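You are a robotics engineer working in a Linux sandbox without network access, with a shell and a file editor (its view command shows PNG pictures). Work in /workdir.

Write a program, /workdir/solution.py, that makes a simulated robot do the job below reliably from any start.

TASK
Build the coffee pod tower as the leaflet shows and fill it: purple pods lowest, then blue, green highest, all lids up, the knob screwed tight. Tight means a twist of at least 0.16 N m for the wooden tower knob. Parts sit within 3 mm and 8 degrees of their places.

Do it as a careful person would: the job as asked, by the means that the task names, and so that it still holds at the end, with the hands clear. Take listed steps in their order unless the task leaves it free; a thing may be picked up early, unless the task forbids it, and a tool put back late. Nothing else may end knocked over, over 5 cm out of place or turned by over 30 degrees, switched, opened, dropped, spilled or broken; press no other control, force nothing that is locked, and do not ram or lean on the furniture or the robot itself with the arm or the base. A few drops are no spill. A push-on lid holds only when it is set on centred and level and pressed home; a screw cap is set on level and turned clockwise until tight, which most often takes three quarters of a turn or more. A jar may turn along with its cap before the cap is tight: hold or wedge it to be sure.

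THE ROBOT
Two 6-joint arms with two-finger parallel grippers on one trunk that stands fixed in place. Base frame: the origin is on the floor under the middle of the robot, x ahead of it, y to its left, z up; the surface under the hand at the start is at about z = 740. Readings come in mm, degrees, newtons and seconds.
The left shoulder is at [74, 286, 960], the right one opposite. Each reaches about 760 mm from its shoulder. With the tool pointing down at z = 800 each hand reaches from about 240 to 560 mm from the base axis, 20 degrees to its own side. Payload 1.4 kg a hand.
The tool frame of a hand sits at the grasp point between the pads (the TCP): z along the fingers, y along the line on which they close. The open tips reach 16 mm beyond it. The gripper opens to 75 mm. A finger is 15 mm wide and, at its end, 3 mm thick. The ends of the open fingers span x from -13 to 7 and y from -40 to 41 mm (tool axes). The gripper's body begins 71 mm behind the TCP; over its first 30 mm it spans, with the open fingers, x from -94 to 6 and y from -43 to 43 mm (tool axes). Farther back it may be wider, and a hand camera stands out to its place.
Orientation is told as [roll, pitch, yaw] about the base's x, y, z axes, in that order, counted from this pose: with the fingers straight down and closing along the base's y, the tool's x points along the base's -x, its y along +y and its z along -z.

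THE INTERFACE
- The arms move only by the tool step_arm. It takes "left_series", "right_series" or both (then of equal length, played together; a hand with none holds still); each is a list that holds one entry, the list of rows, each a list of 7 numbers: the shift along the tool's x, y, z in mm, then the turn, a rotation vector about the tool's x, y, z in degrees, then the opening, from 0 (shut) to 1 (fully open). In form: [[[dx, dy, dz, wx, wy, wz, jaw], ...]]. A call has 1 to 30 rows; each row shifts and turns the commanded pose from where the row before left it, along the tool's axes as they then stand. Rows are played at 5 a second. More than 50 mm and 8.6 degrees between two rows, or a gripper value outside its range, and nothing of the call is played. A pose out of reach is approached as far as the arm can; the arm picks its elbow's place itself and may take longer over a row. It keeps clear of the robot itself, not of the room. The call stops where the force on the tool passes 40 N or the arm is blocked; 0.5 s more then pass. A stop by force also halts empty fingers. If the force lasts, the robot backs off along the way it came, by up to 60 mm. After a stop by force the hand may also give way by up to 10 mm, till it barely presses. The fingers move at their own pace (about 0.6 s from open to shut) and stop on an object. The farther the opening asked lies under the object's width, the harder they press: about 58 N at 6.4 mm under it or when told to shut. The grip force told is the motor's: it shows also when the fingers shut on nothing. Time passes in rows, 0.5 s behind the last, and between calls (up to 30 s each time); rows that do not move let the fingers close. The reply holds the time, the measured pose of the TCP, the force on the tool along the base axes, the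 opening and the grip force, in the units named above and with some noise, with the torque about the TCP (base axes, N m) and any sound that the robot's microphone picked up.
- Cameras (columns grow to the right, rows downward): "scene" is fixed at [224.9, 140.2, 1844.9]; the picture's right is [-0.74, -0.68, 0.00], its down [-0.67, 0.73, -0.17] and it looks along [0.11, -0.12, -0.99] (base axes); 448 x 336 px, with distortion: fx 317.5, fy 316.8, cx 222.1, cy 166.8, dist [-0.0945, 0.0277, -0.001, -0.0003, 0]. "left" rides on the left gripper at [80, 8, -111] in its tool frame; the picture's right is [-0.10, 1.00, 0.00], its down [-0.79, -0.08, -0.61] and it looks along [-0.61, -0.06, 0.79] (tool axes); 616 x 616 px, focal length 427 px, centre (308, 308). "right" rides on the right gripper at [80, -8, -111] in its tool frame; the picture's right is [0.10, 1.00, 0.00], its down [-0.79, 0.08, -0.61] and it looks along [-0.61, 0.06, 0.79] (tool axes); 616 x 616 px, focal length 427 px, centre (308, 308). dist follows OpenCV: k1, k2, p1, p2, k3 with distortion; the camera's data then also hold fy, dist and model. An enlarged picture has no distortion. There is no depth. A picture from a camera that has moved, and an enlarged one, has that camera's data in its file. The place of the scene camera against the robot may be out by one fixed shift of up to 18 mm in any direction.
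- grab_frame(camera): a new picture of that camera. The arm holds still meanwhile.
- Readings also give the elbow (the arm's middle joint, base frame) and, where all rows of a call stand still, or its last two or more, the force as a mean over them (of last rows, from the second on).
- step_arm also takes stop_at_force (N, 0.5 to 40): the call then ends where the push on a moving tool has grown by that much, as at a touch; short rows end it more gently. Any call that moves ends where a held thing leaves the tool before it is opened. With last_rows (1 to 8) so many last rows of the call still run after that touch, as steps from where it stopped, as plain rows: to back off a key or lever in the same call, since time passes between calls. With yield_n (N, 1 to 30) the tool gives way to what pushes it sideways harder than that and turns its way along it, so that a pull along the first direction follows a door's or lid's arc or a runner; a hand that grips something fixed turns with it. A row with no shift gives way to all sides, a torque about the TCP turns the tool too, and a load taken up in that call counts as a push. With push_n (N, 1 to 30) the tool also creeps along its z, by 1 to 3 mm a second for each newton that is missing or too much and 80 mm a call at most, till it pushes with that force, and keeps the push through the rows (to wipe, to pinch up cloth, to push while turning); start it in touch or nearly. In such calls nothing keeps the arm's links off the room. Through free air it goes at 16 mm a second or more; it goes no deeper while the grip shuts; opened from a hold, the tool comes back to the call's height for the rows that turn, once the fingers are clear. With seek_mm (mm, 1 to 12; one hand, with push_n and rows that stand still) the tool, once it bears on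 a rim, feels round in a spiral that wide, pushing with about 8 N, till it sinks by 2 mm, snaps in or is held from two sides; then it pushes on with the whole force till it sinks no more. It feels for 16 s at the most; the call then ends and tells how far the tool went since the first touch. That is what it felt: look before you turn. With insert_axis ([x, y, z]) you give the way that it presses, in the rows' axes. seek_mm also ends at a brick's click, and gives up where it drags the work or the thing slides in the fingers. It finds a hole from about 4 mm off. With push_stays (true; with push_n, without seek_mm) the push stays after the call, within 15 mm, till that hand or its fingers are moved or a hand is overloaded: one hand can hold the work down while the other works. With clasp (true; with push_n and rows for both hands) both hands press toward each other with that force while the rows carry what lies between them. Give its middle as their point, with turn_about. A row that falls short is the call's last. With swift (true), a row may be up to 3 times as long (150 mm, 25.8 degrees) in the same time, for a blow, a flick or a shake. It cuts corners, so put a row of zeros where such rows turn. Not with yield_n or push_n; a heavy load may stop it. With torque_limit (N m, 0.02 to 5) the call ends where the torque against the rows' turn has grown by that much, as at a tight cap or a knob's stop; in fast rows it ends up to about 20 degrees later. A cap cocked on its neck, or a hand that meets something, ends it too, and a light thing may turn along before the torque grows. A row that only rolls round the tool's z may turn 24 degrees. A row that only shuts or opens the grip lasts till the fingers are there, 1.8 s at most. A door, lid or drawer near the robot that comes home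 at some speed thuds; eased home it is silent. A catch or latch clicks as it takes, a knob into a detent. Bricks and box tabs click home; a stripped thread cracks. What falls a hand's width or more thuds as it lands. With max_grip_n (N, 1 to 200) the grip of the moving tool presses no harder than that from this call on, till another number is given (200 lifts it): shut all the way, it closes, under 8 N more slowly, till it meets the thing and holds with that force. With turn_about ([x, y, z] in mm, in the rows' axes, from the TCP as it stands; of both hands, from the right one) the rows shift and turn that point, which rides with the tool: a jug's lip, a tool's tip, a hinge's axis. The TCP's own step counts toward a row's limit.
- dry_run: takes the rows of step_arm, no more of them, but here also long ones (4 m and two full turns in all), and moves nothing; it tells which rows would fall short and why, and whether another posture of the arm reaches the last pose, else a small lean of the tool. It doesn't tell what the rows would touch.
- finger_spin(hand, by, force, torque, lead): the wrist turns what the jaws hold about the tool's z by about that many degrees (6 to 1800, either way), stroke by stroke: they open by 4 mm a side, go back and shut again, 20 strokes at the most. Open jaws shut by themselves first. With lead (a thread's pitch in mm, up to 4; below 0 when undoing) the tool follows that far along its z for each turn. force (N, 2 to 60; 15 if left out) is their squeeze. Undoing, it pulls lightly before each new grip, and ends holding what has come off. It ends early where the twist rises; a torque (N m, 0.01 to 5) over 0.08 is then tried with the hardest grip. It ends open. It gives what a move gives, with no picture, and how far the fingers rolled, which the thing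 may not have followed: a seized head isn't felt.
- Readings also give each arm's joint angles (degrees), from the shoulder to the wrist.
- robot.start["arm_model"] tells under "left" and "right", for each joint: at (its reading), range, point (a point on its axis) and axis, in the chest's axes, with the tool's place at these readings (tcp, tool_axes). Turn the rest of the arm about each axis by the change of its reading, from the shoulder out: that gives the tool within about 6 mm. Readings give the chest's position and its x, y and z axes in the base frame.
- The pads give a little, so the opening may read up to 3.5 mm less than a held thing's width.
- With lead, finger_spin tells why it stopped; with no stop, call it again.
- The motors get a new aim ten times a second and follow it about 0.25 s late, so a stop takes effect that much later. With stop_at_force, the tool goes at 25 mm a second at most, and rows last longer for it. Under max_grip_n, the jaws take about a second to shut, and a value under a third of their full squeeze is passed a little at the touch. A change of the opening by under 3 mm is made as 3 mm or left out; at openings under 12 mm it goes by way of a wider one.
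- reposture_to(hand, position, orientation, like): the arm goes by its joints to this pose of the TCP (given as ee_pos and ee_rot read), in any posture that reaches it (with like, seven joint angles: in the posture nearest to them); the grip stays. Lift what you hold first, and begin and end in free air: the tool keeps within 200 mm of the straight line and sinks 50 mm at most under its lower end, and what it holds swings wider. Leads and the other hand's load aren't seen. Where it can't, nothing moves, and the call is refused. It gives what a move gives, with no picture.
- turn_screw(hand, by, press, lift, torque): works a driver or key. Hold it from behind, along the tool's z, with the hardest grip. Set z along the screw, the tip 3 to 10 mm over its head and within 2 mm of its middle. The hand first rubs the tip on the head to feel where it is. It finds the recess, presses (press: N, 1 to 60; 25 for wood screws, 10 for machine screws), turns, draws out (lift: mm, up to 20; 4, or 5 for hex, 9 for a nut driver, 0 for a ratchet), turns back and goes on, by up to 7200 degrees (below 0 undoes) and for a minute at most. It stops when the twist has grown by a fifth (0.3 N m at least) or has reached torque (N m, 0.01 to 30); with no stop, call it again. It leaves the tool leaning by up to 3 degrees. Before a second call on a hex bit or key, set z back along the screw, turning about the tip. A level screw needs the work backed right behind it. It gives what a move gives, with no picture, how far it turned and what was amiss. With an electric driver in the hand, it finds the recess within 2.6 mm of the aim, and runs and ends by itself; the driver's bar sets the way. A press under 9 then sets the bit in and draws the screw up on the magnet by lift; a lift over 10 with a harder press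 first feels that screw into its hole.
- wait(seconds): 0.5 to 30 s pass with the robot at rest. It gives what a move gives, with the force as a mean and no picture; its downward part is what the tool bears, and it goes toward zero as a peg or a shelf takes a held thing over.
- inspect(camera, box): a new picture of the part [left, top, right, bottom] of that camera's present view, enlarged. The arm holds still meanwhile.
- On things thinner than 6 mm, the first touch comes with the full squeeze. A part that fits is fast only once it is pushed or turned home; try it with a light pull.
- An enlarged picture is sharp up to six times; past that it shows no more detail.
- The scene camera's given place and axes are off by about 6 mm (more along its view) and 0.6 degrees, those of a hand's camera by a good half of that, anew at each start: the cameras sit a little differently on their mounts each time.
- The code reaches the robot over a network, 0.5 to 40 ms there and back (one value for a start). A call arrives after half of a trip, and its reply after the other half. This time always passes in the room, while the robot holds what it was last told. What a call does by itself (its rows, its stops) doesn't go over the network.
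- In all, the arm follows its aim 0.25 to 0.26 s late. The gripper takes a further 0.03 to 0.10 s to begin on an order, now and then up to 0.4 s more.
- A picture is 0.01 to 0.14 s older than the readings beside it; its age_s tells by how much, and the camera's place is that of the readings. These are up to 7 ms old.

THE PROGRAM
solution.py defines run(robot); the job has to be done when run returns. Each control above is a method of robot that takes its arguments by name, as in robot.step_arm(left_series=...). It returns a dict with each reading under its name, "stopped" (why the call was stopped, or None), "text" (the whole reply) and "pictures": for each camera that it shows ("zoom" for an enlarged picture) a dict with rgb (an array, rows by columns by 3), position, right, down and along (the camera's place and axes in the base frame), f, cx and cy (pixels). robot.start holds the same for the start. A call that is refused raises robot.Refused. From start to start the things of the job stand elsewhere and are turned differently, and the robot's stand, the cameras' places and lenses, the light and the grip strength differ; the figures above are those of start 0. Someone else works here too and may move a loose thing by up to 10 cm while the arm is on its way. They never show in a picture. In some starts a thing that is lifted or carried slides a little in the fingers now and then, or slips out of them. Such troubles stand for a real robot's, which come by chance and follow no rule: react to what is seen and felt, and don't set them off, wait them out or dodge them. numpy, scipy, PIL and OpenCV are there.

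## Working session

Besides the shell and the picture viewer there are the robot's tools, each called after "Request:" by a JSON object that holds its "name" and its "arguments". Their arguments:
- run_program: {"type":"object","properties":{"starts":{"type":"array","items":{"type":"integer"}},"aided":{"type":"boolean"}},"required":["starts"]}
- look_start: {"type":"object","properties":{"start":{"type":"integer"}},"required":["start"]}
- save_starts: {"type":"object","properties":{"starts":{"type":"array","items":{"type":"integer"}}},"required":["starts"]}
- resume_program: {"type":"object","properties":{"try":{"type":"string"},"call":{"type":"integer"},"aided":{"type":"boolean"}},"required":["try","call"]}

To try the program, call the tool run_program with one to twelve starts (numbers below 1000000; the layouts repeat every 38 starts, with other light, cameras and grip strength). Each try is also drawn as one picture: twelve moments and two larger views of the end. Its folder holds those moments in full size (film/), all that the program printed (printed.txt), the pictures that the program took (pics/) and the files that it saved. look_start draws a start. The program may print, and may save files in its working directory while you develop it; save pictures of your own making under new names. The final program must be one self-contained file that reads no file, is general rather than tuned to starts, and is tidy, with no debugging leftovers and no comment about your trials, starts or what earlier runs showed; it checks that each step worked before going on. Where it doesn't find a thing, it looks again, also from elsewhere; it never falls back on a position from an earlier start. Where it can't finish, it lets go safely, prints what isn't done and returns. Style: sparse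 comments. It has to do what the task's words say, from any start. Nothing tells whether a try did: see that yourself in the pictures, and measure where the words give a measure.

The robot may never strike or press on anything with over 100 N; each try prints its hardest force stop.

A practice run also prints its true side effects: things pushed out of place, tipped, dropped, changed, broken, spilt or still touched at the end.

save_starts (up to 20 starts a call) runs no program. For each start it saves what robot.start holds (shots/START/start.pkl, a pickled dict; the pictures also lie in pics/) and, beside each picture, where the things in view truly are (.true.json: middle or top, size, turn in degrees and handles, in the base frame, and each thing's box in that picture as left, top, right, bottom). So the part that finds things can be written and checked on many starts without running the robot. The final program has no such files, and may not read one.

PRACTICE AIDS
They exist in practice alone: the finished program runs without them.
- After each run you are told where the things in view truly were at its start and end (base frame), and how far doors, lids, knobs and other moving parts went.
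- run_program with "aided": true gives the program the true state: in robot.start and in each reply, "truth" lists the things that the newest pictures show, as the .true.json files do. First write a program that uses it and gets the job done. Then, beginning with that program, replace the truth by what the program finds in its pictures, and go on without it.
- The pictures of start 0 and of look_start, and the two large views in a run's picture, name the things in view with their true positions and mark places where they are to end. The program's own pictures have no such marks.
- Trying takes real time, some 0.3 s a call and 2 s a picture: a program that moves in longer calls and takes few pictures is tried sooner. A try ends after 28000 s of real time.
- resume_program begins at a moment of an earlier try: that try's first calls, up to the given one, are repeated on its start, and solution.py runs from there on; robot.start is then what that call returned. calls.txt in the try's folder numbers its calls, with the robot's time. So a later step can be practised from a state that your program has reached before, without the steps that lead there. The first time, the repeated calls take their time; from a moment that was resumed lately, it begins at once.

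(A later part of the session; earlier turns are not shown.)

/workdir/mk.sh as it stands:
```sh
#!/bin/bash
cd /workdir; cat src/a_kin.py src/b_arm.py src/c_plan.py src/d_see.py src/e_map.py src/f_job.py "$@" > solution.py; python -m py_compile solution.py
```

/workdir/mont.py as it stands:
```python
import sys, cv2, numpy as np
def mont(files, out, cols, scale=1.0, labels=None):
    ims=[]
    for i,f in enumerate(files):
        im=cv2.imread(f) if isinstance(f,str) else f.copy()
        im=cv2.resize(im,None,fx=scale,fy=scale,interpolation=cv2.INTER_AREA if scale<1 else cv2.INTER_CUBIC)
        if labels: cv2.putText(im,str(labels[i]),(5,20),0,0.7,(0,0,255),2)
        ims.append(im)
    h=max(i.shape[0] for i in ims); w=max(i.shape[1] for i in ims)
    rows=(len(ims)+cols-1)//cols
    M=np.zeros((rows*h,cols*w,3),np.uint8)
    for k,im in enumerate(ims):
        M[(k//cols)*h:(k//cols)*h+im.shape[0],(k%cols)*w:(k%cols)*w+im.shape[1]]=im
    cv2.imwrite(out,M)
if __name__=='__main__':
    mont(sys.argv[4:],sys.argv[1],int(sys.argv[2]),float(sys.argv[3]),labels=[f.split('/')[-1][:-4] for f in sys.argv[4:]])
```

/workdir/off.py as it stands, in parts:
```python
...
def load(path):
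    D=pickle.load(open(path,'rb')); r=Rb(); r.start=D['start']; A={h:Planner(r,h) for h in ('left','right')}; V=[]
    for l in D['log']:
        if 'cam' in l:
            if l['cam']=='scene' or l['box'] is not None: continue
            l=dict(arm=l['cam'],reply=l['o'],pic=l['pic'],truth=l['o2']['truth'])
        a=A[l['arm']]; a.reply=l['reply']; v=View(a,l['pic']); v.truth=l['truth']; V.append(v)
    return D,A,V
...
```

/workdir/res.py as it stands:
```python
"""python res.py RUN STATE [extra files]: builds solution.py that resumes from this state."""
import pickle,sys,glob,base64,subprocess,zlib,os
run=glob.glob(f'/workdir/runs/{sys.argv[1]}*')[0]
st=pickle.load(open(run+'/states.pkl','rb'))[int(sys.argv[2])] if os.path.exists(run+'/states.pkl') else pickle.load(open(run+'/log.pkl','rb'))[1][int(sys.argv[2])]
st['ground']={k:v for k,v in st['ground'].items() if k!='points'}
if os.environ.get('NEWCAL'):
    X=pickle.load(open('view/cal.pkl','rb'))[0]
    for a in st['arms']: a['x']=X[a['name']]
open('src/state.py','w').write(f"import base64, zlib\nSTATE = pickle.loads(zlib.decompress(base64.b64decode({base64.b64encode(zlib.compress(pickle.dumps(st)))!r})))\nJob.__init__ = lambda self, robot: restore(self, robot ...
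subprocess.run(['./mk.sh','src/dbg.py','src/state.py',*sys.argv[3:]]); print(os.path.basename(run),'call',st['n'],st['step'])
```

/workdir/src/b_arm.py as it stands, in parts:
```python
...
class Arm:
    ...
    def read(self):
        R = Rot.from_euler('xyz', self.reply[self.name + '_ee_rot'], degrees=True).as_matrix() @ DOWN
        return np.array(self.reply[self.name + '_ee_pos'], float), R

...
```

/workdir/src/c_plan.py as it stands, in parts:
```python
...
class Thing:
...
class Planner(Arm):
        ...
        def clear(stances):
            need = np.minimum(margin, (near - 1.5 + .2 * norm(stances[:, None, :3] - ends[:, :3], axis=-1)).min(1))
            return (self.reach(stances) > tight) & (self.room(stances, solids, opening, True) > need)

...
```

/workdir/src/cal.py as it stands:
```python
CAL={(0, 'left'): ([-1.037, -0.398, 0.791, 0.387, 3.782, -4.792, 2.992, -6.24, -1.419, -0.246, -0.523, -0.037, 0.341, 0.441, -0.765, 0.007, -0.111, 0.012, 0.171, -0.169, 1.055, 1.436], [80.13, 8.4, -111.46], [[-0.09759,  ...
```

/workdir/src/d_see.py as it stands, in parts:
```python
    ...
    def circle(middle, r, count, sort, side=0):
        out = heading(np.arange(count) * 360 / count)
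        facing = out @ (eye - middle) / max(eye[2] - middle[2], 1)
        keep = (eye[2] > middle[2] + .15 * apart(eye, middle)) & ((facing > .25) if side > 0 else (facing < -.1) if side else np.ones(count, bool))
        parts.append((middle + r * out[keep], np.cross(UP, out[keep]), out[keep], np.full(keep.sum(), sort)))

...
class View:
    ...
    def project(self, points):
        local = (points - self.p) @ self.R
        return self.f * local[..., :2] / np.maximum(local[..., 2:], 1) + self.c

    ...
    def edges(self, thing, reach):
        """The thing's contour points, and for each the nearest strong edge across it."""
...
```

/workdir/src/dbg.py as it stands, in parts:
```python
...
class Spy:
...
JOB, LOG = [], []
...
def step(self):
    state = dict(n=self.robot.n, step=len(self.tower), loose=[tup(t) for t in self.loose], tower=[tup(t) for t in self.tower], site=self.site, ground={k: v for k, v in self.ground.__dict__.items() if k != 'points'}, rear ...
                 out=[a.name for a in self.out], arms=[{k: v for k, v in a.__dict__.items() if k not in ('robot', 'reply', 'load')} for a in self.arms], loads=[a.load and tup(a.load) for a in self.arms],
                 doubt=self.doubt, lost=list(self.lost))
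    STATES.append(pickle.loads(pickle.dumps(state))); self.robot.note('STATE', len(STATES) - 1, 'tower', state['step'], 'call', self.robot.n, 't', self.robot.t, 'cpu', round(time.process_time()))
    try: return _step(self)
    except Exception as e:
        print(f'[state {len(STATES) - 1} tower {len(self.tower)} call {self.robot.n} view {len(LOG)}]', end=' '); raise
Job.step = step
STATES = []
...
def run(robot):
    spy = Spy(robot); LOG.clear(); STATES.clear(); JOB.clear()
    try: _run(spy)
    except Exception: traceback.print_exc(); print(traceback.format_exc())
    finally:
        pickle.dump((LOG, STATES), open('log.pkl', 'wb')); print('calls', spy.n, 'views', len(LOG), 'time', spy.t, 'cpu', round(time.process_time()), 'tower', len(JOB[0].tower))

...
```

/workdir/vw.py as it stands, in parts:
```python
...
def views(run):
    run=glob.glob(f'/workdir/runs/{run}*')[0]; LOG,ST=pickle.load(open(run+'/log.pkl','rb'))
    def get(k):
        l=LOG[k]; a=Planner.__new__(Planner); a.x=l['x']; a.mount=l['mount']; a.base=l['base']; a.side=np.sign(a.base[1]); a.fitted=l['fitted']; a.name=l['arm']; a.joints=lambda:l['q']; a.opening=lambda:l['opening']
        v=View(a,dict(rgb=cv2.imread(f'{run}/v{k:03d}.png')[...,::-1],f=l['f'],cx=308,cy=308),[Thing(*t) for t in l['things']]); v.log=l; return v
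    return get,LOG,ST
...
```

```bash
cd /workdir && python - <<'EOF'
s=open('src/dbg.py').read()
s=s.replace('''view {len(LOG)}]', end=' '); raise
''','''view {len(LOG)}]', end=' '); TROUBLES.append(1)
        if len(TROUBLES) > CAP: print(e); raise RuntimeError('debug cap')
        raise
TROUBLES, CAP = [], 5
''')
s=s.replace("spy = Spy(robot); LOG.clear();","spy = Spy(robot); TROUBLES.clear(); LOG.clear();")
open('src/dbg.py','w').write(s)
EOF
NEWCAL=1 python res.py 021 1
```

```text
021_start1 call 240 ('g', ('tier',))
```

Request:
{"name": "resume_program", "arguments": {"try": "021_start1", "call": 240, "aided": true}}

```text
start 1: the program ran to its end; ended at 584 s after 210 calls; force stops 0; side effects: none; picture: runs/023_start1/film.png
truly, at the start (base frame, mm): pod tower foot middle [527.0, 85.0, 851.0], turned -94.0 degrees; black tier middle [549.0, 445.0, 755.0], turned -92.0 degrees; purple pod middle [357.0, -59.0, 766.0], turned -90.0 degrees; purple pod middle [436.0, -138.0, 766.0], turned -20.0 degrees; purple pod middle [436.0, -296.0, 766.0], turned 50.0 degrees; purple pod middle [530.0, -230.0, 766.0], turned 82.0 degrees; chrome sleeve middle [593.0, -87.0, 764.0], turned -90.0 degrees; black tier middle [542.0, 273.0, 755.0], turned -92.0 degrees; blue pod middle [357.0, -217.0, 766.0], turned -65.0 degrees; blue pod middle [436.0, -59.0, 766.0], turned 5.0 degrees; blue pod middle [515.0, -138.0, 766.0], turned 75.0 degrees; blue pod middle [583.0, -362.0, 762.0], turned -170.0 degrees; chrome sleeve middle [474.0, -363.0, 760.0], turned -49.0 degrees; black tier middle [370.0, 280.0, 755.0], turned -92.0 degrees; green pod middle [357.0, -138.0, 766.0], turned -40.0 degrees; green pod middle [357.0, -296.0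, 766.0], turned 30.0 degrees
truly, at the end (base frame, mm): pod tower foot middle [363.0, 91.0, 851.0], turned -125.0 degrees; black tier middle [549.0, 445.0, 755.0], turned -92.0 degrees; purple pod middle [357.0, -59.0, 766.0], turned -90.0 degrees; purple pod middle [530.0, -230.0, 766.0], turned 82.0 degrees; chrome sleeve middle [593.0, -87.0, 764.0], turned -90.0 degrees; black tier middle [549.0, 97.0, 751.0], turned -142.0 degrees; blue pod middle [357.0, -217.0, 766.0], turned -65.0 degrees; blue pod middle [515.0, -138.0, 766.0], turned 75.0 degrees; blue pod middle [583.0, -362.0, 762.0], turned -170.0 degrees; black tier middle [393.0, 338.0, 755.0], turned -92.0 degrees; green pod middle [357.0, -138.0, 766.0], turned -40.0 degrees; green pod middle [603.0, -183.0, 766.0], turned 163.0 degrees; green pod middle [522.0, -45.0, 766.0], turned 106.0 degrees; chrome sleeve middle [352.0, -373.0, 760.0], turned 86.0 degrees; wooden tower knob middle [323.0, 445.0, 759.0], turned 47.0 degrees; pod tower leaflet middle [761.0, 86.0, 873.0], turned -90.0 degrees
^^^^^^
  File "solution.py", line 1714, in g
    try: r = f(self, *a, **k)
             ~^^^^^^^^^^^^^^^
  File "solution.py", line 1289, in take
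    self.refresh(self.look(arm), thing)
    ~~~~~~~~~~~~^^^^^^^^^^^^^^^^^^^^^^^
  File "solution.py", line 1177, in refresh
    raise Trouble(f'the {thing} is not where it was')
<run_path>.Trouble: the tier is not where it was

During handling of the above exception, another exception occurred:

Traceback (most recent call last):
  File "solution.py", line 1758, in run
    try: _run(spy)
         ~~~~^^^^^
  File "solution.py", line 1672, in run
    job.work()
    ~~~~~~~~^^
  File "solution.py", line 1776, in resume
    def resume(self): self.build()
                      ~~~~~~~~~~^^
  File "solution.py", line 1652, in build
    self.step()
    ~~~~~~~~~^^
  File "solution.py", line 1746, in step
    if len(TROUBLES) > CAP: print(e); raise RuntimeError('debug cap')
                                      ^^^^^^^^^^^^^^^^^^^^^^^^^^^^^^^
RuntimeError: debug cap
Traceback (most recent call last):
  File "solution.py", line 1743, in step
    try: return _step(self)
                ~~~~~^^^^^^
  File "solution.py", line 1644, in step
    self.add(PARTS[len(self.tower)])
    ~~~~~~~~^^^^^^^^^^^^^^^^^^^^^^^^
  File "solution.py", line 1714, in g
    try: r = f(self, *a, **k)
             ~^^^^^^^^^^^^^^^
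  File "solution.py", line 1564, in add
    self.take(plan)
    ~~~~~~~~~^^^^^^
  File "solution.py", line 1714, in g
    try: r = f(self, *a, **k)
             ~^^^^^^^^^^^^^^^
  File "solution.py", line 1289, in take
    self.refresh(self.look(arm), thing)
    ~~~~~~~~~~~~^^^^^^^^^^^^^^^^^^^^^^^
  File "solution.py", line 1177, in refresh
    raise Trouble(f'the {thing} is not where it was')
<run_path>.Trouble: the tier is not where it was

During handling of the above exception, another exception occurred:

Traceback (most recent call last):
  File "solution.py", line 1758, in run
    try: _run(spy)
         ~~~~^^^^^
  File "solution.py", line 1672, in run
    job.work()
    ~~~~~~~~^^
  File "solution.py", line 1776, in resume
    def resume(self): self.build()
                      ~~~~~~~~~~^^
  File "solution.py", line 1652, in build
    self.step()
    ~~~~~~~~~^^
  File "solution.py", line 1746, in step
    if len(TROUBLES) > CAP: print(e); raise RuntimeError('debug cap')
                                      ^^^^^^^^^^^^^^^^^^^^^^^^^^^^^^^
RuntimeError: debug cap

calls 450 views 23 time 583.8 cpu 10 tower 1
```

```bash
cd /workdir; head -12 runs/023_start1/printed.txt | cut -c1-200; grep '##' runs/023_start1/spy.txt | grep -v 'sink\|slide' | cut -c1-200 | head -120; wc -l solution.py
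```

```text
[state 0 tower 1 call 247 view 2] Trying again: the tier is not where it was
[state 1 tower 1 call 355 view 8] Trying again: the tier does not go onto the square of the post
[state 4 tower 1 call 414 view 14] Trying again: the tier is not where it was
[state 5 tower 1 call 426 view 17] Trying again: the tier is not where it was
[state 6 tower 1 call 438 view 20] Trying again: the tier is not where it was
[state 7 tower 1 call 450 view 23] the tier is not where it was
Traceback (most recent call last):
  File "solution.py", line 1743, in step
    try: return _step(self)
                ~~~~~^^^^^^
  File "solution.py", line 1644, in step
    self.add(PARTS[len(self.tower)])
## STATE 0 tower 1 call 240 t 0 cpu 1
## > add (tier)
## > search (tier)
## > take (plan(6.5 left <tier [361.  285.6 744.3] lean 0.1 yaw -2.0> [-10.7 267.2 764.1  38.7 -40. ]))
## view 0 [ -4.7 297.7 831.    1.9 -10. ]
## view 1 [-10.7 265.8 814.4  38.8 -40. ]
##    follow <tier [362.1 288.  743.3] lean 0.1 yaw -1.6> moved [ 2.4  2.  -1.3] seen 0.98 share 0.08
## ! take Trouble('the tier is not where it was')
## ! add Trouble('the tier is not where it was')
## STATE 1 tower 1 call 247 t 384.2 cpu 2
## > add (tier)
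## > search (tier)
## view 2 [ -6.5 287.4 900.8  33.8  -0. ]
## > take (plan(6.2 left <tier [533.7 280.  743.3] lean 0.0 yaw -1.7> [ -7.3 438.9 763.1  35.6 -40. ]))
## view 3 [ -3.6 470.4 830.    1.2 -10. ]
## view 4 [ -7.3 436.7 813.   35.4 -40. ]
## > put (left, (<tier [355.3  95.5 756. ] lean 0.0 yaw 55.0>), True)
## > exact (left, [ 303.9   87.  1003.3  354.9  -40.2], <tier [355.3  95.5 756. ] lean 0.0 yaw 55.0>, True)
## > sight (left, [ 303.9   87.  1003.3  354.9  -40.2], <tier [355.3  95.5 756. ] lean 0.0 yaw 55.0>)
## view 5 [ -28.   284.3 1003.3   22.9  -40.2]
## > gauge (view)
##    follow <tier [358.7 176.4 981.7] lean 0.8 yaw -32.3> moved [-1.6  1.1  0.4] seen 0.67 share 0.52
## < gauge <tier [-25.1  13.9  45.9] lean 140.0 yaw -146.0>
## < post ([ 0.5  0.9 -0. ], -0.10)
## view 6 [ -51.   376.6 1003.3   45.9  -40.2]
## > gauge (view)
##    follow <tier [346.   15.7 984. ] lean 0.4 yaw -33.1> moved [-1.1  0.8  0.3] seen 0.67 share 0.44
## < gauge <tier [-25.4  13.6  46.3] lean 140.2 yaw -145.7>
## < post ([-0.3  0.9  0. ], -0.10)
## view 7 [ -41.1  323.9 1003.3   36.1  -40.2]
## > gauge (view)
##    follow <tier [353.8  96.2 983.2] lean 0.6 yaw -33.2> moved [-1.   0.5  0.1] seen 0.68 share 0.49
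## < gauge <tier [-25.4  13.4  46.5] lean 140.1 yaw -145.3>
## < post ([ 0.1  1.  -0. ], 0.30)
## < sight [0.  0.2 0. ]
## < exact ([304.9  88.7 775.4], R)
## > lower (left, <tier [355.3  95.5 756. ] lean 0.0 yaw 55.0>, [304.9  88.7 775.4], R)
## > enter (left, [304.9  88.7 981.4], R, 9)
## < enter [304.9  88.7 981.4]
## ! lower Trouble('the tier does not go onto the square of the post')
## ! put Trouble('the tier does not go onto the square of the post')
## ! add Trouble('the tier does not go onto the square of the post')
## STATE 2 tower 1 call 355 t 479.7 cpu 4
## > locate ()
## > put (left, (<tier [538. 104. 740.] lean 0.0 yaw -51.1>))
## > exact (left, [487.6 111.  790.2 -23.5 -39.9], <tier [538. 104. 740.] lean 0.0 yaw -51.1>, False)
## view 8 [-23.8 467.6 790.3   0.3 -39.9]
## > gauge (view)
##    follow <tier [537.5 103.7 771.7] lean 3.7 yaw -52.4> moved [ 0.8 -0.6  3.1] seen 0.66 share 0.60
## < gauge <tier [-28.1  13.4  44.4] lean 144.1 yaw -146.0>
## < exact ([487.8 110.3 759.6], R)
## < put <tier [538. 104. 740.] lean 0.0 yaw -51.1>
## STATE 3 tower 0 call 370 t 493.6 cpu 4
## > search (foot)
## view 9 [-36.7 280.8 956.7   2.  -10. ]
##    follow <foot [355.1  94.3 741.3] lean 0.0 yaw 55.0> moved [-0.1 -1.2  1.3] seen 1.00 share 0.93
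## > feel_post (<foot [355.1  94.3 741.3] lean 0.0 yaw 55.0>)
## view 10 [-34.9 289.9 905.    0.  -25. ]
##    follow <foot [355.1  96.3 742. ] lean 0.1 yaw 55.0> moved [-0.1  1.9  0.7] seen 0.89 share 0.94
## view 11 [-34.6 288.7 905.    0.  -25. ]
##    follow <foot [355.1  96.2 741.9] lean 0.0 yaw 56.3> moved [ 0.  -0.1 -0.2] seen 0.91 share 0.93
## STATE 4 tower 1 call 405 t 541.5 cpu 6
## > add (tier)
## > search (tier)
## > take (plan(6.3 left <tier [538. 104. 740.] lean 0.0 yaw -51.1> [-24.  466.6 759.8   3.  -40. ]))
## view 12 [-23.4 512.9 826.7   1.1 -10. ]
##    follow <tier [542.7 102.1 739.7] lean 0.0 yaw -51.7> moved [ 4.7 -1.9 -0.3] seen 0.81 share 0.88
## view 13 [-23.9 471.5 809.4   2.2 -40. ]
##    follow <tier [544.4 100.1 737.1] lean 0.2 yaw -53.5> moved [ 1.7 -2.  -2.5] seen 0.97 share 0.35
## ! take Trouble('the tier is not where it was')
## ! add Trouble('the tier is not where it was')
## STATE 5 tower 1 call 414 t 552.2 cpu 7
## > add (tier)
## > search (tier)
## view 14 [-20.4 474.9 894.7 -31.9 -10. ]
## > take (plan(6.3 left <tier [541.3 103.1 740.3] lean 0.1 yaw -51.7> [-23.9 469.8 760.1   2.2 -40. ]))
## view 15 [-23.2 513.8 827.  -14.  -10. ]
## view 16 [-23.9 471.5 809.6   2.3 -40. ]
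##    follow <tier [544.7 101.2 737.2] lean 0.2 yaw -53.5> moved [ 2.  -0.8 -2.6] seen 0.98 share 0.35
## ! take Trouble('the tier is not where it was')
## ! add Trouble('the tier is not where it was')
## STATE 6 tower 1 call 426 t 562.8 cpu 8
## > add (tier)
## > search (tier)
## view 17 [-20.4 474.9 894.7 -31.9 -10. ]
## > take (plan(6.3 left <tier [541.2 102.9 740.5] lean 0.1 yaw -51.6> [-23.9 469.8 760.3   2.3 -40. ]))
## view 18 [-23.2 513.8 827.1 -14.  -10. ]
##    follow <tier [542.8 101.2 740.1] lean 0.0 yaw -51.8> moved [ 1.6 -1.7 -0.4] seen 0.82 share 0.89
## view 19 [-24.  471.9 809.9   2.2 -40. ]
##    follow <tier [544.8 100.6 736.9] lean 0.3 yaw -52.2> moved [ 2.  -0.6 -3.2] seen 0.97 share 0.35
## ! take Trouble('the tier is not where it was')
## ! add Trouble('the tier is not where it was')
## STATE 7 tower 1 call 438 t 573.4 cpu 9
## > add (tier)
## > search (tier)
## view 20 [-23.6 473.6 894.7   1.2 -10. ]
## > take (plan(6.3 left <tier [541.5 103.9 740. ] lean 0.1 yaw -51.5> [-23.8 469.7 759.8   2.3 -40. ]))
## view 21 [-23.1 513.7 826.7 -14.  -10. ]
##    follow <green pod [512.1 -39.3 744. ] lean 0.6 yaw -0.1> moved [-1.9  0.7 -0. ] seen 0.64 share 0.32
##    follow <tier [543.  103.1 739.9] lean 0.0 yaw -51.6> moved [ 1.5 -0.8 -0. ] seen 0.83 share 0.89
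## view 22 [-23.8 471.4 809.7   2.2 -40. ]
##    follow <tier [542.7 101.2 737.9] lean 0.2 yaw -53.0> moved [-0.3 -1.9 -2. ] seen 0.97 share 0.38
## ! take Trouble('the tier is not where it was')
## ! add Trouble('the tier is not where it was')
1780 solution.py
```

```bash
cd /workdir && python - <<'EOF'
import pickle
L,S=pickle.load(open('runs/023_start1/log.pkl','rb'))
for k in (0,1,3,4,5,6,7,8,9,12,13):
    print(k,[(t['name'][-4:],t['centre'],t['yaw'],t['tilt']) for t in L[k]['truth'] if 'foot' in t['name'] or 'tier' in t['name']])
EOF
awk '/> enter/,/! lower/' runs/023_start1/spy.txt | cut -c1-170 | sed 's/step_arm l rows//; s/jaw 0.00//' | head -120
```

```text
0 [('foot', [363.0, 91.0, 851.0], -125.0, 0), ('tier', [549.0, 445.0, 755.0], -92.0, 0), ('tier', [542.0, 273.0, 755.0], -92.0, 0), ('tier', [370.0, 280.0, 755.0], -92.0, 0), ('tray', [459.0, 362.0, 746.0], -92.0, 0)]
1 [('foot', [363.0, 91.0, 851.0], -125.0, 0), ('tier', [549.0, 445.0, 755.0], -92.0, 0), ('tier', [542.0, 273.0, 755.0], -92.0, 0), ('tier', [393.0, 338.0, 755.0], -92.0, 0), ('tray', [459.0, 362.0, 746.0], -92.0, 0)]
3 [('foot', [363.0, 91.0, 851.0], -125.0, 0), ('tier', [549.0, 445.0, 755.0], -92.0, 0), ('tier', [542.0, 273.0, 755.0], -92.0, 0), ('tier', [393.0, 338.0, 755.0], -92.0, 0), ('tray', [459.0, 362.0, 746.0], -92.0, 0)]
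4 [('foot', [363.0, 91.0, 851.0], -125.0, 0), ('tier', [549.0, 445.0, 755.0], -92.0, 0), ('tier', [542.0, 273.0, 755.0], -92.0, 0), ('tier', [393.0, 338.0, 755.0], -92.0, 0), ('tray', [459.0, 362.0, 746.0], -92.0, 0)]
5 [('foot', [363.0, 91.0, 851.0], -125.0, 0), ('tier', [549.0, 445.0, 755.0], -92.0, 0), ('tier', [370.0, 170.0, 988.0], -125.0, 1), ('tier', [393.0, 338.0, 755.0], -92.0, 0)]
6 [('foot', [363.0, 91.0, 851.0], -125.0, 0), ('tier', [549.0, 445.0, 755.0], -92.0, 0), ('tier', [357.0, 12.0, 992.0], -126.0, 0), ('tier', [393.0, 338.0, 755.0], -92.0, 0)]
7 [('foot', [363.0, 91.0, 851.0], -125.0, 0), ('tier', [549.0, 445.0, 755.0], -92.0, 0), ('tier', [363.0, 91.0, 991.0], -125.0, 1), ('tier', [393.0, 338.0, 755.0], -92.0, 0)]
8 [('foot', [363.0, 91.0, 851.0], -125.0, 0), ('tier', [549.0, 445.0, 755.0], -92.0, 0), ('tier', [547.0, 96.0, 783.0], -143.0, 4), ('tier', [393.0, 338.0, 755.0], -92.0, 0)]
9 [('foot', [363.0, 91.0, 851.0], -125.0, 0), ('tier', [549.0, 445.0, 755.0], -92.0, 0), ('tier', [549.0, 97.0, 751.0], -142.0, 0), ('tier', [393.0, 338.0, 755.0], -92.0, 0)]
12 [('foot', [363.0, 91.0, 851.0], -125.0, 0), ('tier', [549.0, 445.0, 755.0], -92.0, 0), ('tier', [549.0, 97.0, 751.0], -142.0, 0), ('tier', [393.0, 338.0, 755.0], -92.0, 0)]
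13 [('foot', [363.0, 91.0, 851.0], -125.0, 0), ('tier', [549.0, 445.0, 755.0], -92.0, 0), ('tier', [549.0, 97.0, 751.0], -142.0, 0), ('tier', [393.0, 338.0, 755.0], -92.0, 0), ('tray', [459.0, 362.0, 746.0], -92.0, 0)]
## > enter (left, [304.9  88.7 981.4], R, 9)
280  1 [-1.4  1.7 -0.1  1.9  0.3  1.6]   t 415.8 F [2.9, -3.6, 1.1] T 0.02 open 45.6 57.0 p [ 304.    87.9 1002.4] 
## > sink ([304.9  88.7 985.4], R)
281  1 [ 4.1  1.3  5.3 -0.1 -0.2 -0.1]   t 416.5 F [0.0, -0.7, -0.5] T -0.03 open 45.6 57.4 p [303.8  88.9 995.1] 
282  1 [ 2.1  0.4  3.2 -0.  -0.2 -0.1]   t 417.2 F [0.0, -0.8, -0.4] T -0.01 open 45.6 57.0 p [304.3  89.5 991. ] 
283  1 [ 1.4 -0.   2.1  0.  -0.  -0. ]   t 417.9 F [-0.3, -0.2, 0.0] T 0.02 open 45.6 56.9 p [305.   88.5 990.6] 
284  1 [ 1.7  0.4  1.8 -0.1  0.1  0. ]   t 418.7 F [-0.1, -0.5, -0.5] T 0.0 open 45.6 56.9 p [305.   88.6 987.6] 
285  1 [ 1.7  0.4  1.9 -0.1  0.1  0. ]   t 419.4 F [0.8, -1.2, -0.1] T -0.01 open 45.6 56.6 p [305.2  88.8 985.9] 
## < sink 0.49
## > sink ([304.9  88.7 971.9], R, 4, 4)
286  1 [ 2.8  0.4  2.9 -0.1  0.1  0. ]   t 420.1 F [-2.2, 1.8, -1.7] T 0.01 open 45.6 57.1 p [304.7  89.5 980.6] 
287  1 [ 2.3 -0.   2.7 -0.   0.   0.1]   t 420.8 F [2.1, -0.2, -0.4] T -0.03 open 45.6 56.8 p [304.2  87.9 979.4] 
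288  1 [ 1.7  0.8  2.4 -0.1  0.1  0. ]   t 421.5 F [0.3, -0.8, 0.0] T 0.02 open 45.6 57.2 p [305.1  89.3 976.1] 
289  1 [ 1.8 -0.   1.9 -0.   0.1  0.1]   t 422.2 F [2.7, -1.3, 0.2] T -0.04 open 45.6 57.1 p [304.3  88.  971.6] 
## < sink -0.33
## < enter [304.9  88.7 981.4]
## > slide (936.39, 4)
290  1 [ 2.5  0.7  3.   0.1 -0.1 -0.1]   t 422.9 F [0.5, -0.7, -0.1] T -0.03 open 45.6 57.4 p [305.   88.6 968.3] 
291  1 [ 2.6  0.5  2.9  0.1 -0.1 -0.1]   t 423.6 F [0.8, -2.2, 2.5] T -0.05 open 45.6 57.0 p [304.6  88.2 964.6] 
292  1 [ 2.6  0.6  3.   0.  -0.  -0. ]   t 424.4 F [-1.2, 0.2, 3.5] T 0.11 open 45.6 57.5 p [305.1  88.9 964.2] 
293  1 [ 1.7  0.2  1.8  0.   0.  -0. ]   t 425.1 F [-2.5, 1.0, 3.8] T 0.13 open 45.6 57.0 p [305.3  89.1 962.9] 
294  1 [ 1.7  0.2  1.8  0.1  0.1 -0.1]   t 425.8 F [-1.7, -0.4, 4.3] T 0.06 open 45.6 56.6 p [304.6  88.9 961.8] 
295  1 [ 1.5 -0.   0.7  0.   0.  -0. ]   t 426.5 F [-2.6, 1.5, 4.5] T 0.05 open 45.6 56.5 p [304.9  89.4 961.4] 
296  1 [ 1.7  0.6  0.4  0.   0.  -0. ]   t 427.2 F [-2.7, 0.4, 5.2] T 0.1 open 45.6 56.8 p [304.6  89.3 961.2] 
297  1 [-4.2 -0.8 -4.8 -0.  -0.   0. ]   t 427.9 F [-1.5, 1.4, -2.1] T 0.02 open 45.6 57.0 p [304.7  89.7 961.7] 
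## < slide 24.79
298  3 [-8.3 -5.8 -5.3 -3.2 -0.1 -4. ]   t 429.1 F [-1.1, 2.4, -1.8] T -0.03 open 45.6 57.0 p [306.   84.7 968.3] 
## > slide (936.39, 4)
299  1 [ 2.7  0.4  3.  -0.1 -0.   0. ]   t 429.8 F [0.4, 0.2, 0.4] T -0.01 open 45.6 57.1 p [305.7  84.4 967.8] 
300  1 [ 1.7  0.3  1.9 -0.2  0.   0. ]   t 430.5 F [-1.6, 2.9, -2.6] T -0.04 open 45.6 57.3 p [305.1  84.3 964. ] 
301  1 [ 2.5  0.5  3.1 -0.1  0.  -0. ]   t 431.2 F [-1.2, 0.3, 2.9] T 0.0 open 45.6 57.1 p [305.9  84.4 962.5] 
302  1 [ 1.7  0.3  1.9 -0.1  0.  -0. ]   t 431.9 F [-1.5, 1.1, 2.7] T 0.05 open 45.6 56.9 p [306.1  84.8 962.5] 
303  1 [ 1.7  0.1  1.8 -0.   0.1 -0. ]   t 432.6 F [-3.4, 0.8, 4.0] T 0.05 open 45.6 56.5 p [306.   84.5 961.9] 
304  1 [-4.1 -0.7 -4.8 -0.  -0.   0. ]   t 433.3 F [-0.8, 1.4, -2.4] T -0.01 open 45.6 57.0 p [306.1  84.9 962.5] 
## < slide 25.56
305  5 [ -6.7   7.6 -10.8   6.4   0.1   8. ]   t 434.8 F [0.9, -1.3, -0.6] T 0.01 open 45.6 56.9 p [304.7  92.9 968.6] 
306  1 [ 0.   0.1 -0.3  0.4 -0.4  0.1]   t 435.5 F [0.1, -0.1, 0.3] T 0.01 open 45.6 57.0 p [303.8  93.7 969.4] 
307  1 [-0.4 -0.2  0.2  0.3 -0.1  0.1]   t 436.3 F [-0.2, -0.6, -0.8] T 0.0 open 45.6 56.5 p [304.1  93.  968.8] 
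## > slide (936.39, 4)
308  1 [ 2.6  0.5  3.  -0.1  0.   0. ]   t 437.0 F [-1.8, 0.8, -1.2] T 0.02 open 45.6 57.0 p [304.6  93.  966. ] 
309  1 [ 2.7  0.5  2.9 -0.1  0.   0. ]   t 437.7 F [-1.0, 0.4, 0.1] T -0.02 open 45.6 56.6 p [304.3  93.4 963.9] 
310  1 [ 2.6  0.4  3.  -0.1  0.   0. ]   t 438.4 F [-1.5, -0.3, 2.2] T 0.08 open 45.6 57.3 p [304.4  93.7 963.3] 
311  1 [ 1.7  0.1  1.9 -0.1  0.1  0. ]   t 439.3 F [-4.8, 3.4, 0.9] T 0.0 open 45.6 57.5 p [303.9  92.9 962.3] 
312  1 [ 1.8  0.6  0.3  0.   0.  -0. ]   t 440.0 F [-1.5, 0.7, 3.3] T 0.05 open 45.6 57.2 p [304.1  93.4 962.2] 
313  1 [-4.4 -0.7 -4.9 -0.  -0.   0. ]   t 440.7 F [-1.8, 1.7, -3.1] T 0.04 open 45.6 56.9 p [303.4  94.8 962.1] 
## < slide 25.86
314  8 [ -6.4 -14.5  -0.5  -9.7  -0.1 -12. ]   t 442.8 F [-0.8, 1.0, -1.5] T 0.01 open 45.6 56.8 p [306.6  80.  968.4] 
315  1 [-0.   0.   0.1 -0.3 -0.2 -0.1]   t 443.6 F [-0.1, 1.6, -1.5] T -0.04 open 45.6 57.0 p [306.9  79.8 968.9] 
## > slide (936.39, 4)
316  1 [ 2.6  0.5  3.  -0.  -0.1  0. ]   t 444.3 F [1.7, -2.3, 0.1] T -0.05 open 45.6 57.4 p [306.4  79.1 966.9] 
317  1 [2.4 0.8 3.1 0.  0.  0. ]   t 445.0 F [-1.0, -0.2, 1.4] T 0.03 open 45.6 57.0 p [307.1  79.8 963.5] 
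318  1 [2.6 0.6 3.  0.  0.  0.1]   t 445.7 F [-1.5, -2.1, 5.5] T 0.13 open 45.6 57.0 p [307.6  80.6 962.6] 
319  1 [ 1.5 -0.5  0.8  0.   0.  -0. ]   t 446.4 F [-1.7, -1.2, 3.2] T 0.1 open 45.6 56.7 p [307.3  80.5 962.3] 
320  1 [ 1.8 -0.1  1.7  0.1  0.2 -0. ]   t 447.1 F [-2.4, -0.9, 7.6] T 0.06 open 45.6 57.2 p [306.9  80.3 961.6] 
321  1 [ 1.7 -0.1  0.6 -0.   0.  -0. ]   t 447.8 F [-3.8, -0.5, 5.4] T 0.1 open 45.6 57.2 p [306.9  80.3 961. ] 
322  1 [-4.1 -0.8 -4.9 -0.  -0.   0. ]   t 448.5 F [-0.6, 0.7, -0.1] T 0.02 open 45.6 57.0 p [306.9  80.5 961.5] 
## < slide 24.63
323  10 [ -8.7  17.4 -13.8  12.9   0.2  16. ]   t 451.1 F [1.3, -0.7, -1.6] T 0.03 open 45.6 56.6 p [304.7  97.3 968.6] 
## > slide (936.39, 4)
324  1 [ 2.7  0.5  2.8  0.1 -0.1  0. ]   t 451.8 F [0.8, -1.8, 0.9] T 0.05 open 45.6 57.0 p [304.4  97.8 964.5] 
325  1 [ 2.6  0.4  2.9  0.1 -0.1  0. ]   t 452.5 F [0.3, -1.2, 3.4] T 0.09 open 45.6 57.1 p [304.2  98.1 963. ] 
326  1 [ 2.6  0.3  2.9  0.1 -0.1  0. ]   t 453.2 F [-0.5, -0.2, 2.1] T 0.02 open 45.6 56.8 p [303.8  98.  962.1] 
327  1 [1.5 0.2 2.  0.  0.1 0. ]   t 453.9 F [-3.8, 1.2, 4.8] T 0.1 open 45.9 57.5 p [304.3  98.1 961.2] 
328  1 [ 1.9  0.1  0.3  0.   0.  -0. ]   t 454.6 F [-3.5, 2.3, 2.9] T 0.06 open 45.6 57.0 p [303.4  97.6 960.4] 
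329  1 [ 1.9  0.5  0.3  0.   0.  -0. ]   t 455.3 F [-4.2, 1.5, 5.7] T 0.13 open 45.6 57.1 p [303.6  97.8 960.4] 
330  1 [-4.7 -0.8 -5.1 -0.   0.   0. ]   t 456.1 F [-0.4, 1.4, -1.9] T 0.02 open 45.6 56.9 p [303.6  98.1 961.1] 
## < slide 24.00
331  14 [ -7.8 -23.8   3.6 -16.9  -0.2 -20.8]   t 459.4 F [-2.0, 3.4, -2.8] T -0.05 open 45.6 56.9 p [309.2  76.  967.3] 
332  1 [ 0.4 -0.4 -0.1 -0.2 -0.1  0. ]   t 460.1 F [-0.5, 0.6, -1.2] T 0.01 open 45.6 57.5 p [308.2  74.8 967.5] 
333  1 [-0.2  0.1  0.3 -0.3 -0.1 -0. ]   t 460.8 F [-1.3, 3.0, -2.6] T -0.05 open 45.6 57.0 p [308.2  73.9 967.2] 
334  1 [-0.4  0.6  0.2 -0.1 -0.   0. ]   t 461.5 F [-1.3, 1.0, -1.9] T 0.02 open 45.6 56.8 p [308.6  74.8 967.2] 
## > slide (936.39, 4)
335  1 [ 2.5  0.5  3.1 -0.  -0.   0. ]   t 462.2 F [-0.2, -0.5, 0.1] T 0.0 open 45.6 57.2 p [308.4  74.5 966.7] 
336  1 [ 1.5  0.4  2.  -0.  -0.   0. ]   t 462.9 F [0.9, -1.1, -0.7] T -0.01 open 45.6 57.2 p [308.8  75.  963.8] 
337  1 [ 2.6  0.5  3.1 -0.   0.   0. ]   t 463.6 F [-0.8, 0.0, 1.8] T 0.05 open 45.6 57.3 p [308.8  74.7 962.4] 
338  1 [ 1.6  0.4  1.9 -0.   0.1  0. ]   t 464.4 F [-2.5, -1.3, 5.4] T 0.14 open 45.6 56.9 p [309.1  75.1 962.1] 
339  1 [ 1.8 -0.1  0.5 -0.   0.  -0. ]   t 465.1 F [-1.1, -0.7, 1.4] T 0.01 open 45.6 56.5 p [308.8  75.1 961.3] 
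340  1 [ 1.8  0.2  1.7  0.   0.2 -0. ]   t 465.8 F [-3.3, -0.9, 5.5] T 0.15 open 45.6 57.1 p [309.1  75.2 960.8] 
341  1 [-4.7 -0.9 -5.7 -0.  -0.   0. ]   t 466.5 F [-2.3, 0.9, -0.8] T 0.04 open 45.6 57.0 p [309.   75.3 961.2] 
## < slide 24.39
342  16 [ -7.9  26.8 -17.2  20.6   0.3  25.5]   t 470.2 F [0.2, -1.1, -0.6] T 0.04 open 45.6 57.2 p [305.8 103.  967.6] 
343  1 [ 0.3 -0.3 -0.4  0.3 -0.4  0. ]   t 470.9 F [0.7, -0.6, -0.2] T -0.02 open 45.6 57.0 p [304.6 103.8 966.9] 
344  1 [-0.3 -0.4  0.2  0.2 -0.2  0.1]   t 471.6 F [0.7, -0.5, -0.5] T 0.02 open 45.6 56.6 p [304.9 103.4 966.9] 
345  1 [-0.1 -0.3  0.1  0.1 -0.  -0.1]   t 472.3 F [0.4, 0.3, -2.1] T 0.02 open 45.6 56.9 p [304.3 102.7 966.7] 
346  1 [-0.2  0.2  0.1 -0.  -0.1 -0. ]   t 473.1 F [0.2, 0.6, -0.8] T 0.0 open 45.6 57.0 p [304.3 102.7 966.7] 
347  1 [-0.2  0.2  0.1 -0.  -0.1 -0. ]   t 473.8 F [-0.2, 0.3, -0.4] T 0.03 open 45.6 56.7 p [304.8 103.3 966.6] 
## > slide (936.39, 4)
348  1 [ 2.7  0.3  2.9 -0.  -0.   0. ]   t 474.5 F [-0.1, -0.4, 0.5] T 0.01 open 45.6 56.6 p [304.9 102.7 965.3] 
349  1 [ 2.8  0.5  2.8 -0.  -0.   0. ]   t 475.2 F [-0.4, -0.8, 3.2] T 0.08 open 45.6 56.8 p [305.3 103.1 963.3] 
350  1 [ 1.8  0.1  1.8 -0.   0.1  0. ]   t 475.9 F [-1.7, 0.6, 3.5] T 0.08 open 45.6 57.3 p [305.2 103.1 963.1] 
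351  1 [ 1.8  0.1  1.8 -0.   0.1  0. ]   t 476.6 F [-3.1, 1.1, 5.4] T 0.14 open 45.6 57.3 p [305.4 103.5 961.2] 
352  1 [ 1.9  0.1  0.3  0.   0.  -0. ]   t 477.3 F [-2.6, 2.4, 4.1] T 0.09 open 45.6 57.0 p [304.7 102.7 960.7] 
353  1 [ 1.8  0.6  0.3 -0.   0.  -0. ]   t 478.0 F [-2.9, 1.9, 5.9] T 0.08 open 45.6 56.9 p [304.6 102.9 960.4] 
354  1 [-4.7 -0.7 -4.9 -0.   0.   0. ]   t 478.8 F [-2.4, 1.9, -2.5] T -0.03 open 45.6 56.5 p [304.2 102.5 960.8] 
## < slide 24.01
## ! lower Trouble('the tier does not go onto the square of the post')
```

```bash
cd /workdir && python - <<'EOF'
import cv2, numpy as np
ims=[cv2.imread(f'runs/023_start1/v{k:03d}.png') for k in (5,7,10,13)]
cv2.imwrite('view/m.png', np.vstack([np.hstack(ims[:2]),np.hstack(ims[2:])]))
EOF
```

```text
(no output)
```

View /workdir/view/m.png

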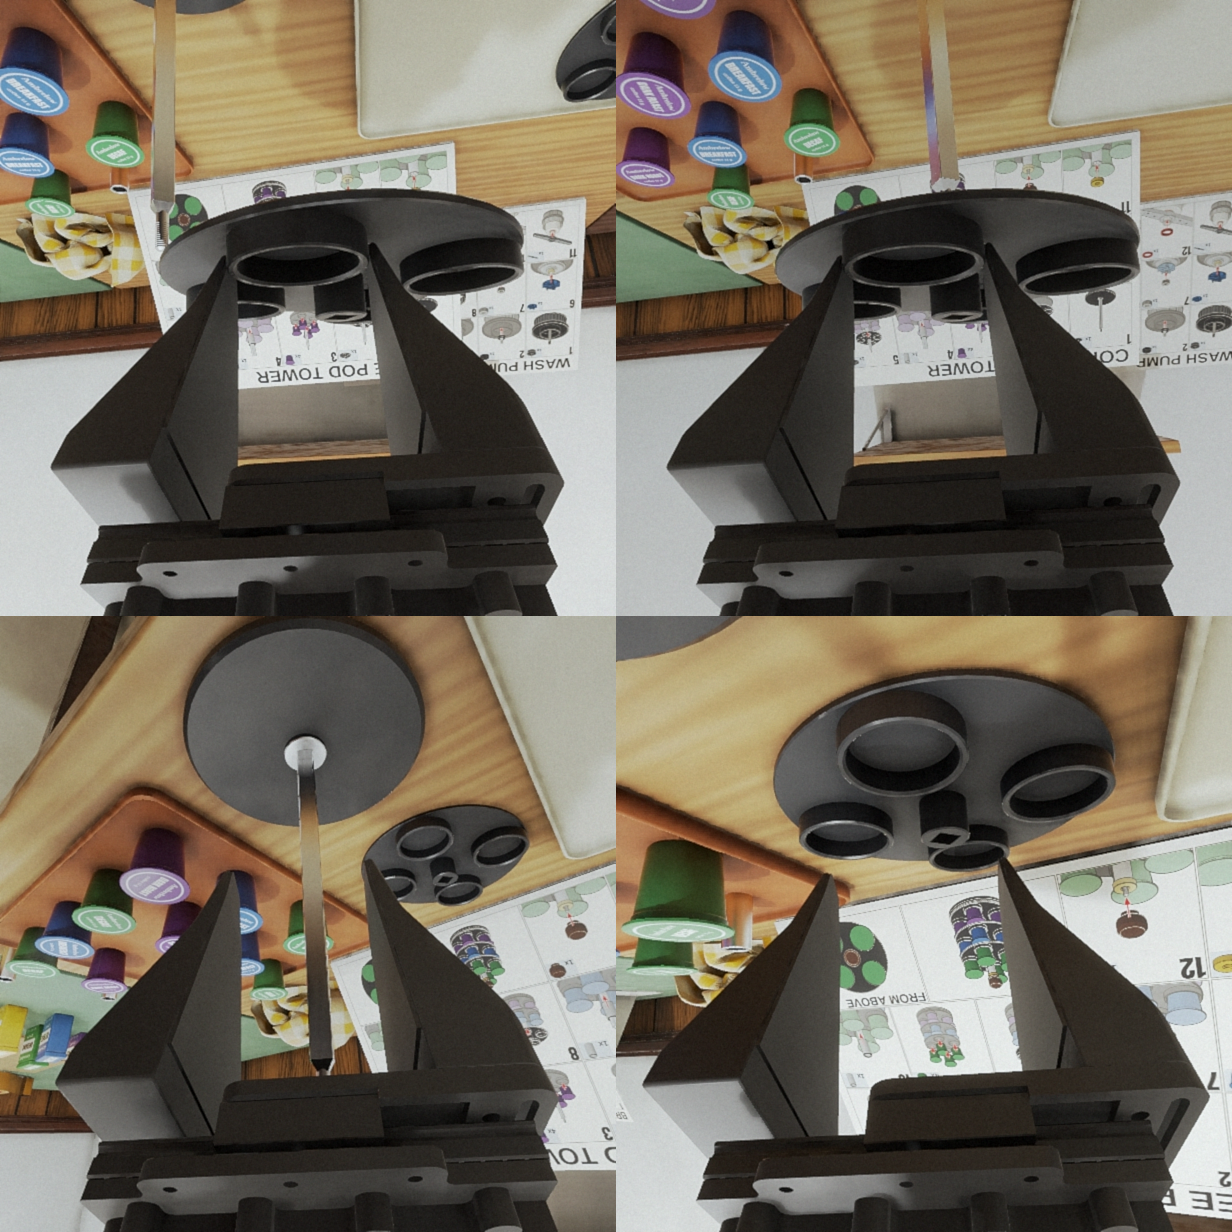

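```bash
cd /workdir && python - <<'EOF'
import cv2, numpy as np
a=cv2.imread('runs/023_start1/v005.png')[180:265,130:195]; b=cv2.imread('runs/023_start1/v010.png')[400:485,290:355]; c=cv2.imread('runs/023_start1/v006.png')[170:255,400:550]
f=lambda x,k:cv2.resize(x,None,fx=k,fy=k,interpolation=cv2.INTER_CUBIC)
cv2.imwrite('view/m.png', np.hstack([f(a,8),f(b,8),f(c,8)[:,300:900]])[::-1])
EOF
ls runs/0*/pics 2>/dev/null | head -30; ls view
```

```text
runs/002_start1/pics:
000_left.json
000_left.png
000_right.json
000_right.png
000_scene.json
000_scene.png

runs/004_start0/pics:
000_left.json
000_left.png
000_right.json
000_right.png
000_scene.json
000_scene.png
001_zoom.json
001_zoom.png
003_left.json
003_left.png
004_zoom.json
004_zoom.png
005_zoom.json
005_zoom.png
006_zoom.json
006_zoom.png
007_zoom.json
007_zoom.png

runs/005_start0/pics:
000_left.json
a.png
a0.png
a7.png
b.png
c.png
cal.pkl
g1.png
g2.png
g3.png
g4.png
g5.png
g6.png
ground1.pkl
ground2.pkl
ground3.pkl
ground4.pkl
ground5.pkl
ground6.pkl
m.png
m2.png
marks.pkl
s0.png
```

View /workdir/view/m.png

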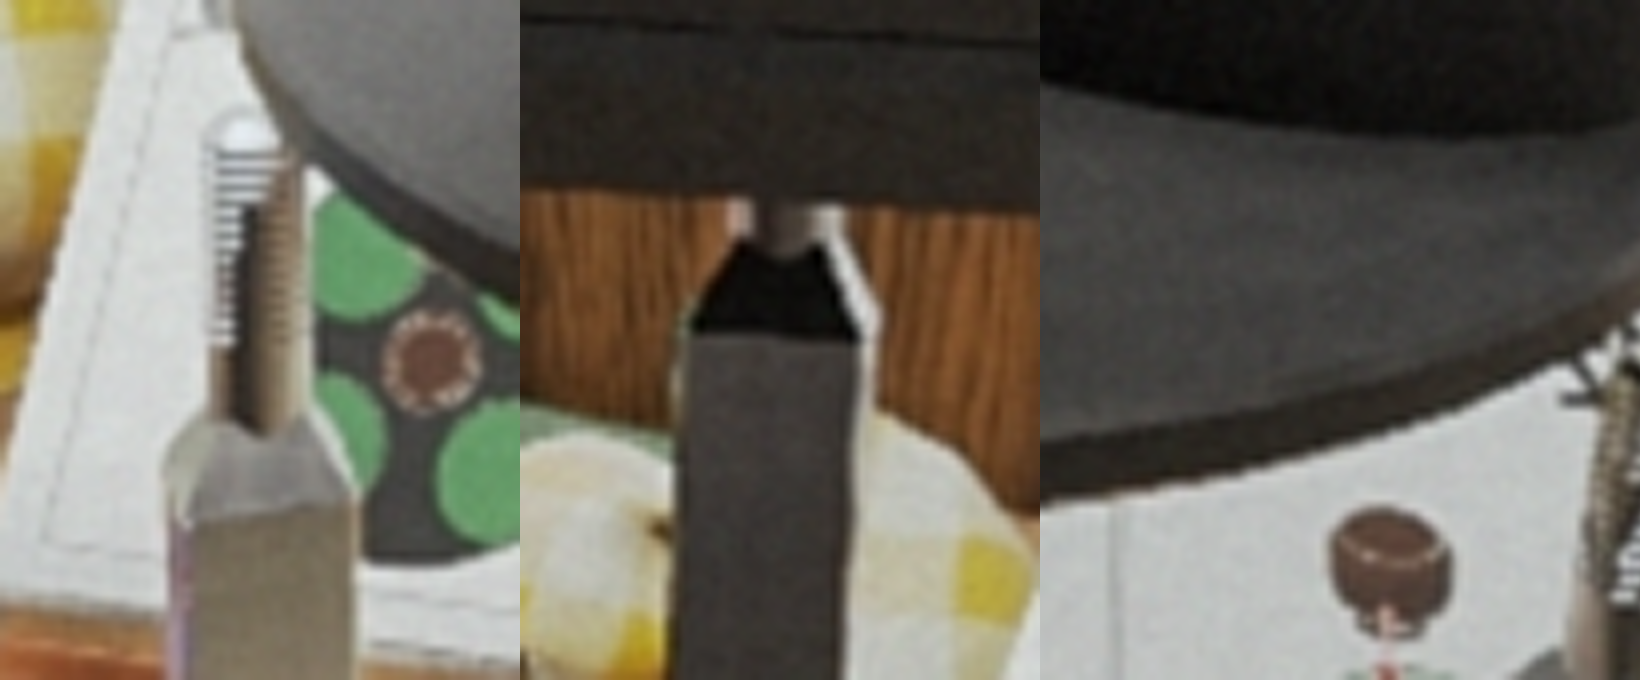

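```bash
cd /workdir && cat off.py vw.py
```

```text
import pickle,sys,glob,time,os
for f in ('a_kin','b_arm','c_plan','d_see','e_map','f_job'):
    if os.path.exists(f'/workdir/src/{f}.py'): exec(compile(open(f'/workdir/src/{f}.py').read(),f'/workdir/src/{f}.py','exec'))
from mont import mont
np.set_printoptions(precision=2,suppress=True,linewidth=220)
class Rb: pass
def load(path):
    D=pickle.load(open(path,'rb')); r=Rb(); r.start=D['start']; A={h:Planner(r,h) for h in ('left','right')}; V=[]
    for l in D['log']:
        if 'cam' in l:
            if l['cam']=='scene' or l['box'] is not None: continue
            l=dict(arm=l['cam'],reply=l['o'],pic=l['pic'],truth=l['o2']['truth'])
        a=A[l['arm']]; a.reply=l['reply']; v=View(a,l['pic']); v.truth=l['truth']; V.append(v)
    return D,A,V
def draw(v,things,scale=1.5,rows=430,col=(0,0,255),im=None):
    if im is None: im=cv2.resize(np.uint8(v.image[:rows,:,::-1]*(.6+.4*v.free[:rows,:,None])),None,fx=scale,fy=scale,interpolation=cv2.INTER_CUBIC)
    for t in things:
        P=t.p+contour(t,v.p)[0]@t.R.T
        for uv in v.project(P): cv2.circle(im,tuple(np.int32(np.clip((uv+.5)*scale-.5,-1e4,1e4)*16)),12,col,-1,cv2.LINE_AA,4)
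    return im
def survey(path):
    D,A,V=load(path); S=Survey([A['left'],A['right']])
    for v in V: S.add(v)
    return D,A,V,S
def devlog(path,s=0):
    g={}; exec(open('/workdir/src/cal.py').read(),g); r=Rb(); r.start=pickle.load(open(f'/workdir/shots/{s}/start.pkl','rb')); A={}
    for h in ('left','right'):
        a=A[h]=Planner(r,h); x,mp,mR=g['CAL'][s,h]; a.x=np.array(x); a.mount=(np.array(mp),np.array(mR)); a.fitted=True
    V=[]
    for l in pickle.load(open(path,'rb')):
        a=A[l['arm']]; a.joints=lambda l=l:l['q']; a.opening=lambda l=l:l['open']; v=View(a,l['pic']); v.tag=l['tag']; v.truth=l['truth']; v.tool=l['tool']; V.append(v)
    return V
from off import *
def views(run):
    run=glob.glob(f'/workdir/runs/{run}*')[0]; LOG,ST=pickle.load(open(run+'/log.pkl','rb'))
    def get(k):
        l=LOG[k]; a=Planner.__new__(Planner); a.x=l['x']; a.mount=l['mount']; a.base=l['base']; a.side=np.sign(a.base[1]); a.fitted=l['fitted']; a.name=l['arm']; a.joints=lambda:l['q']; a.opening=lambda:l['opening']
        v=View(a,dict(rgb=cv2.imread(f'{run}/v{k:03d}.png')[...,::-1],f=l['f'],cx=308,cy=308),[Thing(*t) for t in l['things']]); v.log=l; return v
    return get,LOG,ST
if __name__=='__main__':
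    get,LOG,ST=views(sys.argv[1]); ims=[]; ks=list(map(int,sys.argv[2:])); sc=1.5 if len(ks)<=4 else 1
    for k in ks:
        v=get(k); F=v.log['fits']
        im=draw(v,[Thing(*f[1]) for f in F[-25:] if f[3]>.5],sc,col=(0,255,0)); draw(v,[Thing(*f[1]) for f in F[-25:] if f[3]<=.5],sc,im=im); ims.append(im)
    mont(ims,'/workdir/view/m.png',2 if len(ks)<=4 else 3,1,labels=ks)
```

```bash
cd /workdir && cat > t9.py <<'EOF'
from vw import *
get,LOG,ST=views('023'); v=get(7); F=v.log['fits']
def zoom(v,t,box,k=4,gamma=.5):
    x0,y0,x1,y1=box
    raw=cv2.imread(glob.glob('/workdir/runs/023*')[0]+'/v007.png')
    im=cv2.resize(np.uint8(255*(raw[y0:y1,x0:x1]/255)**gamma),None,fx=k,fy=k,interpolation=cv2.INTER_CUBIC)
    pts,found,nrm,shown,good,off,sort=v.edges(t,3)
    for uv,s,g,o in zip(v.project(pts),shown,good,off):
        cv2.circle(im,tuple(np.int32(((uv-[x0,y0]+.5)*k-.5)*16)),24,(0,255,0) if g and abs(o)<.9 else (0,0,255) if s else (255,0,0),-1,cv2.LINE_AA,4)
    return im[::-1]
cv2.imwrite('view/m.png',np.vstack([zoom(v,Thing(*F[0][0]),(145,170,545,345)),zoom(v,Thing(*F[0][1]),(145,170,545,345))]))
EOF
OMP_NUM_THREADS=1 python t9.py
```

```text
(no output)
```

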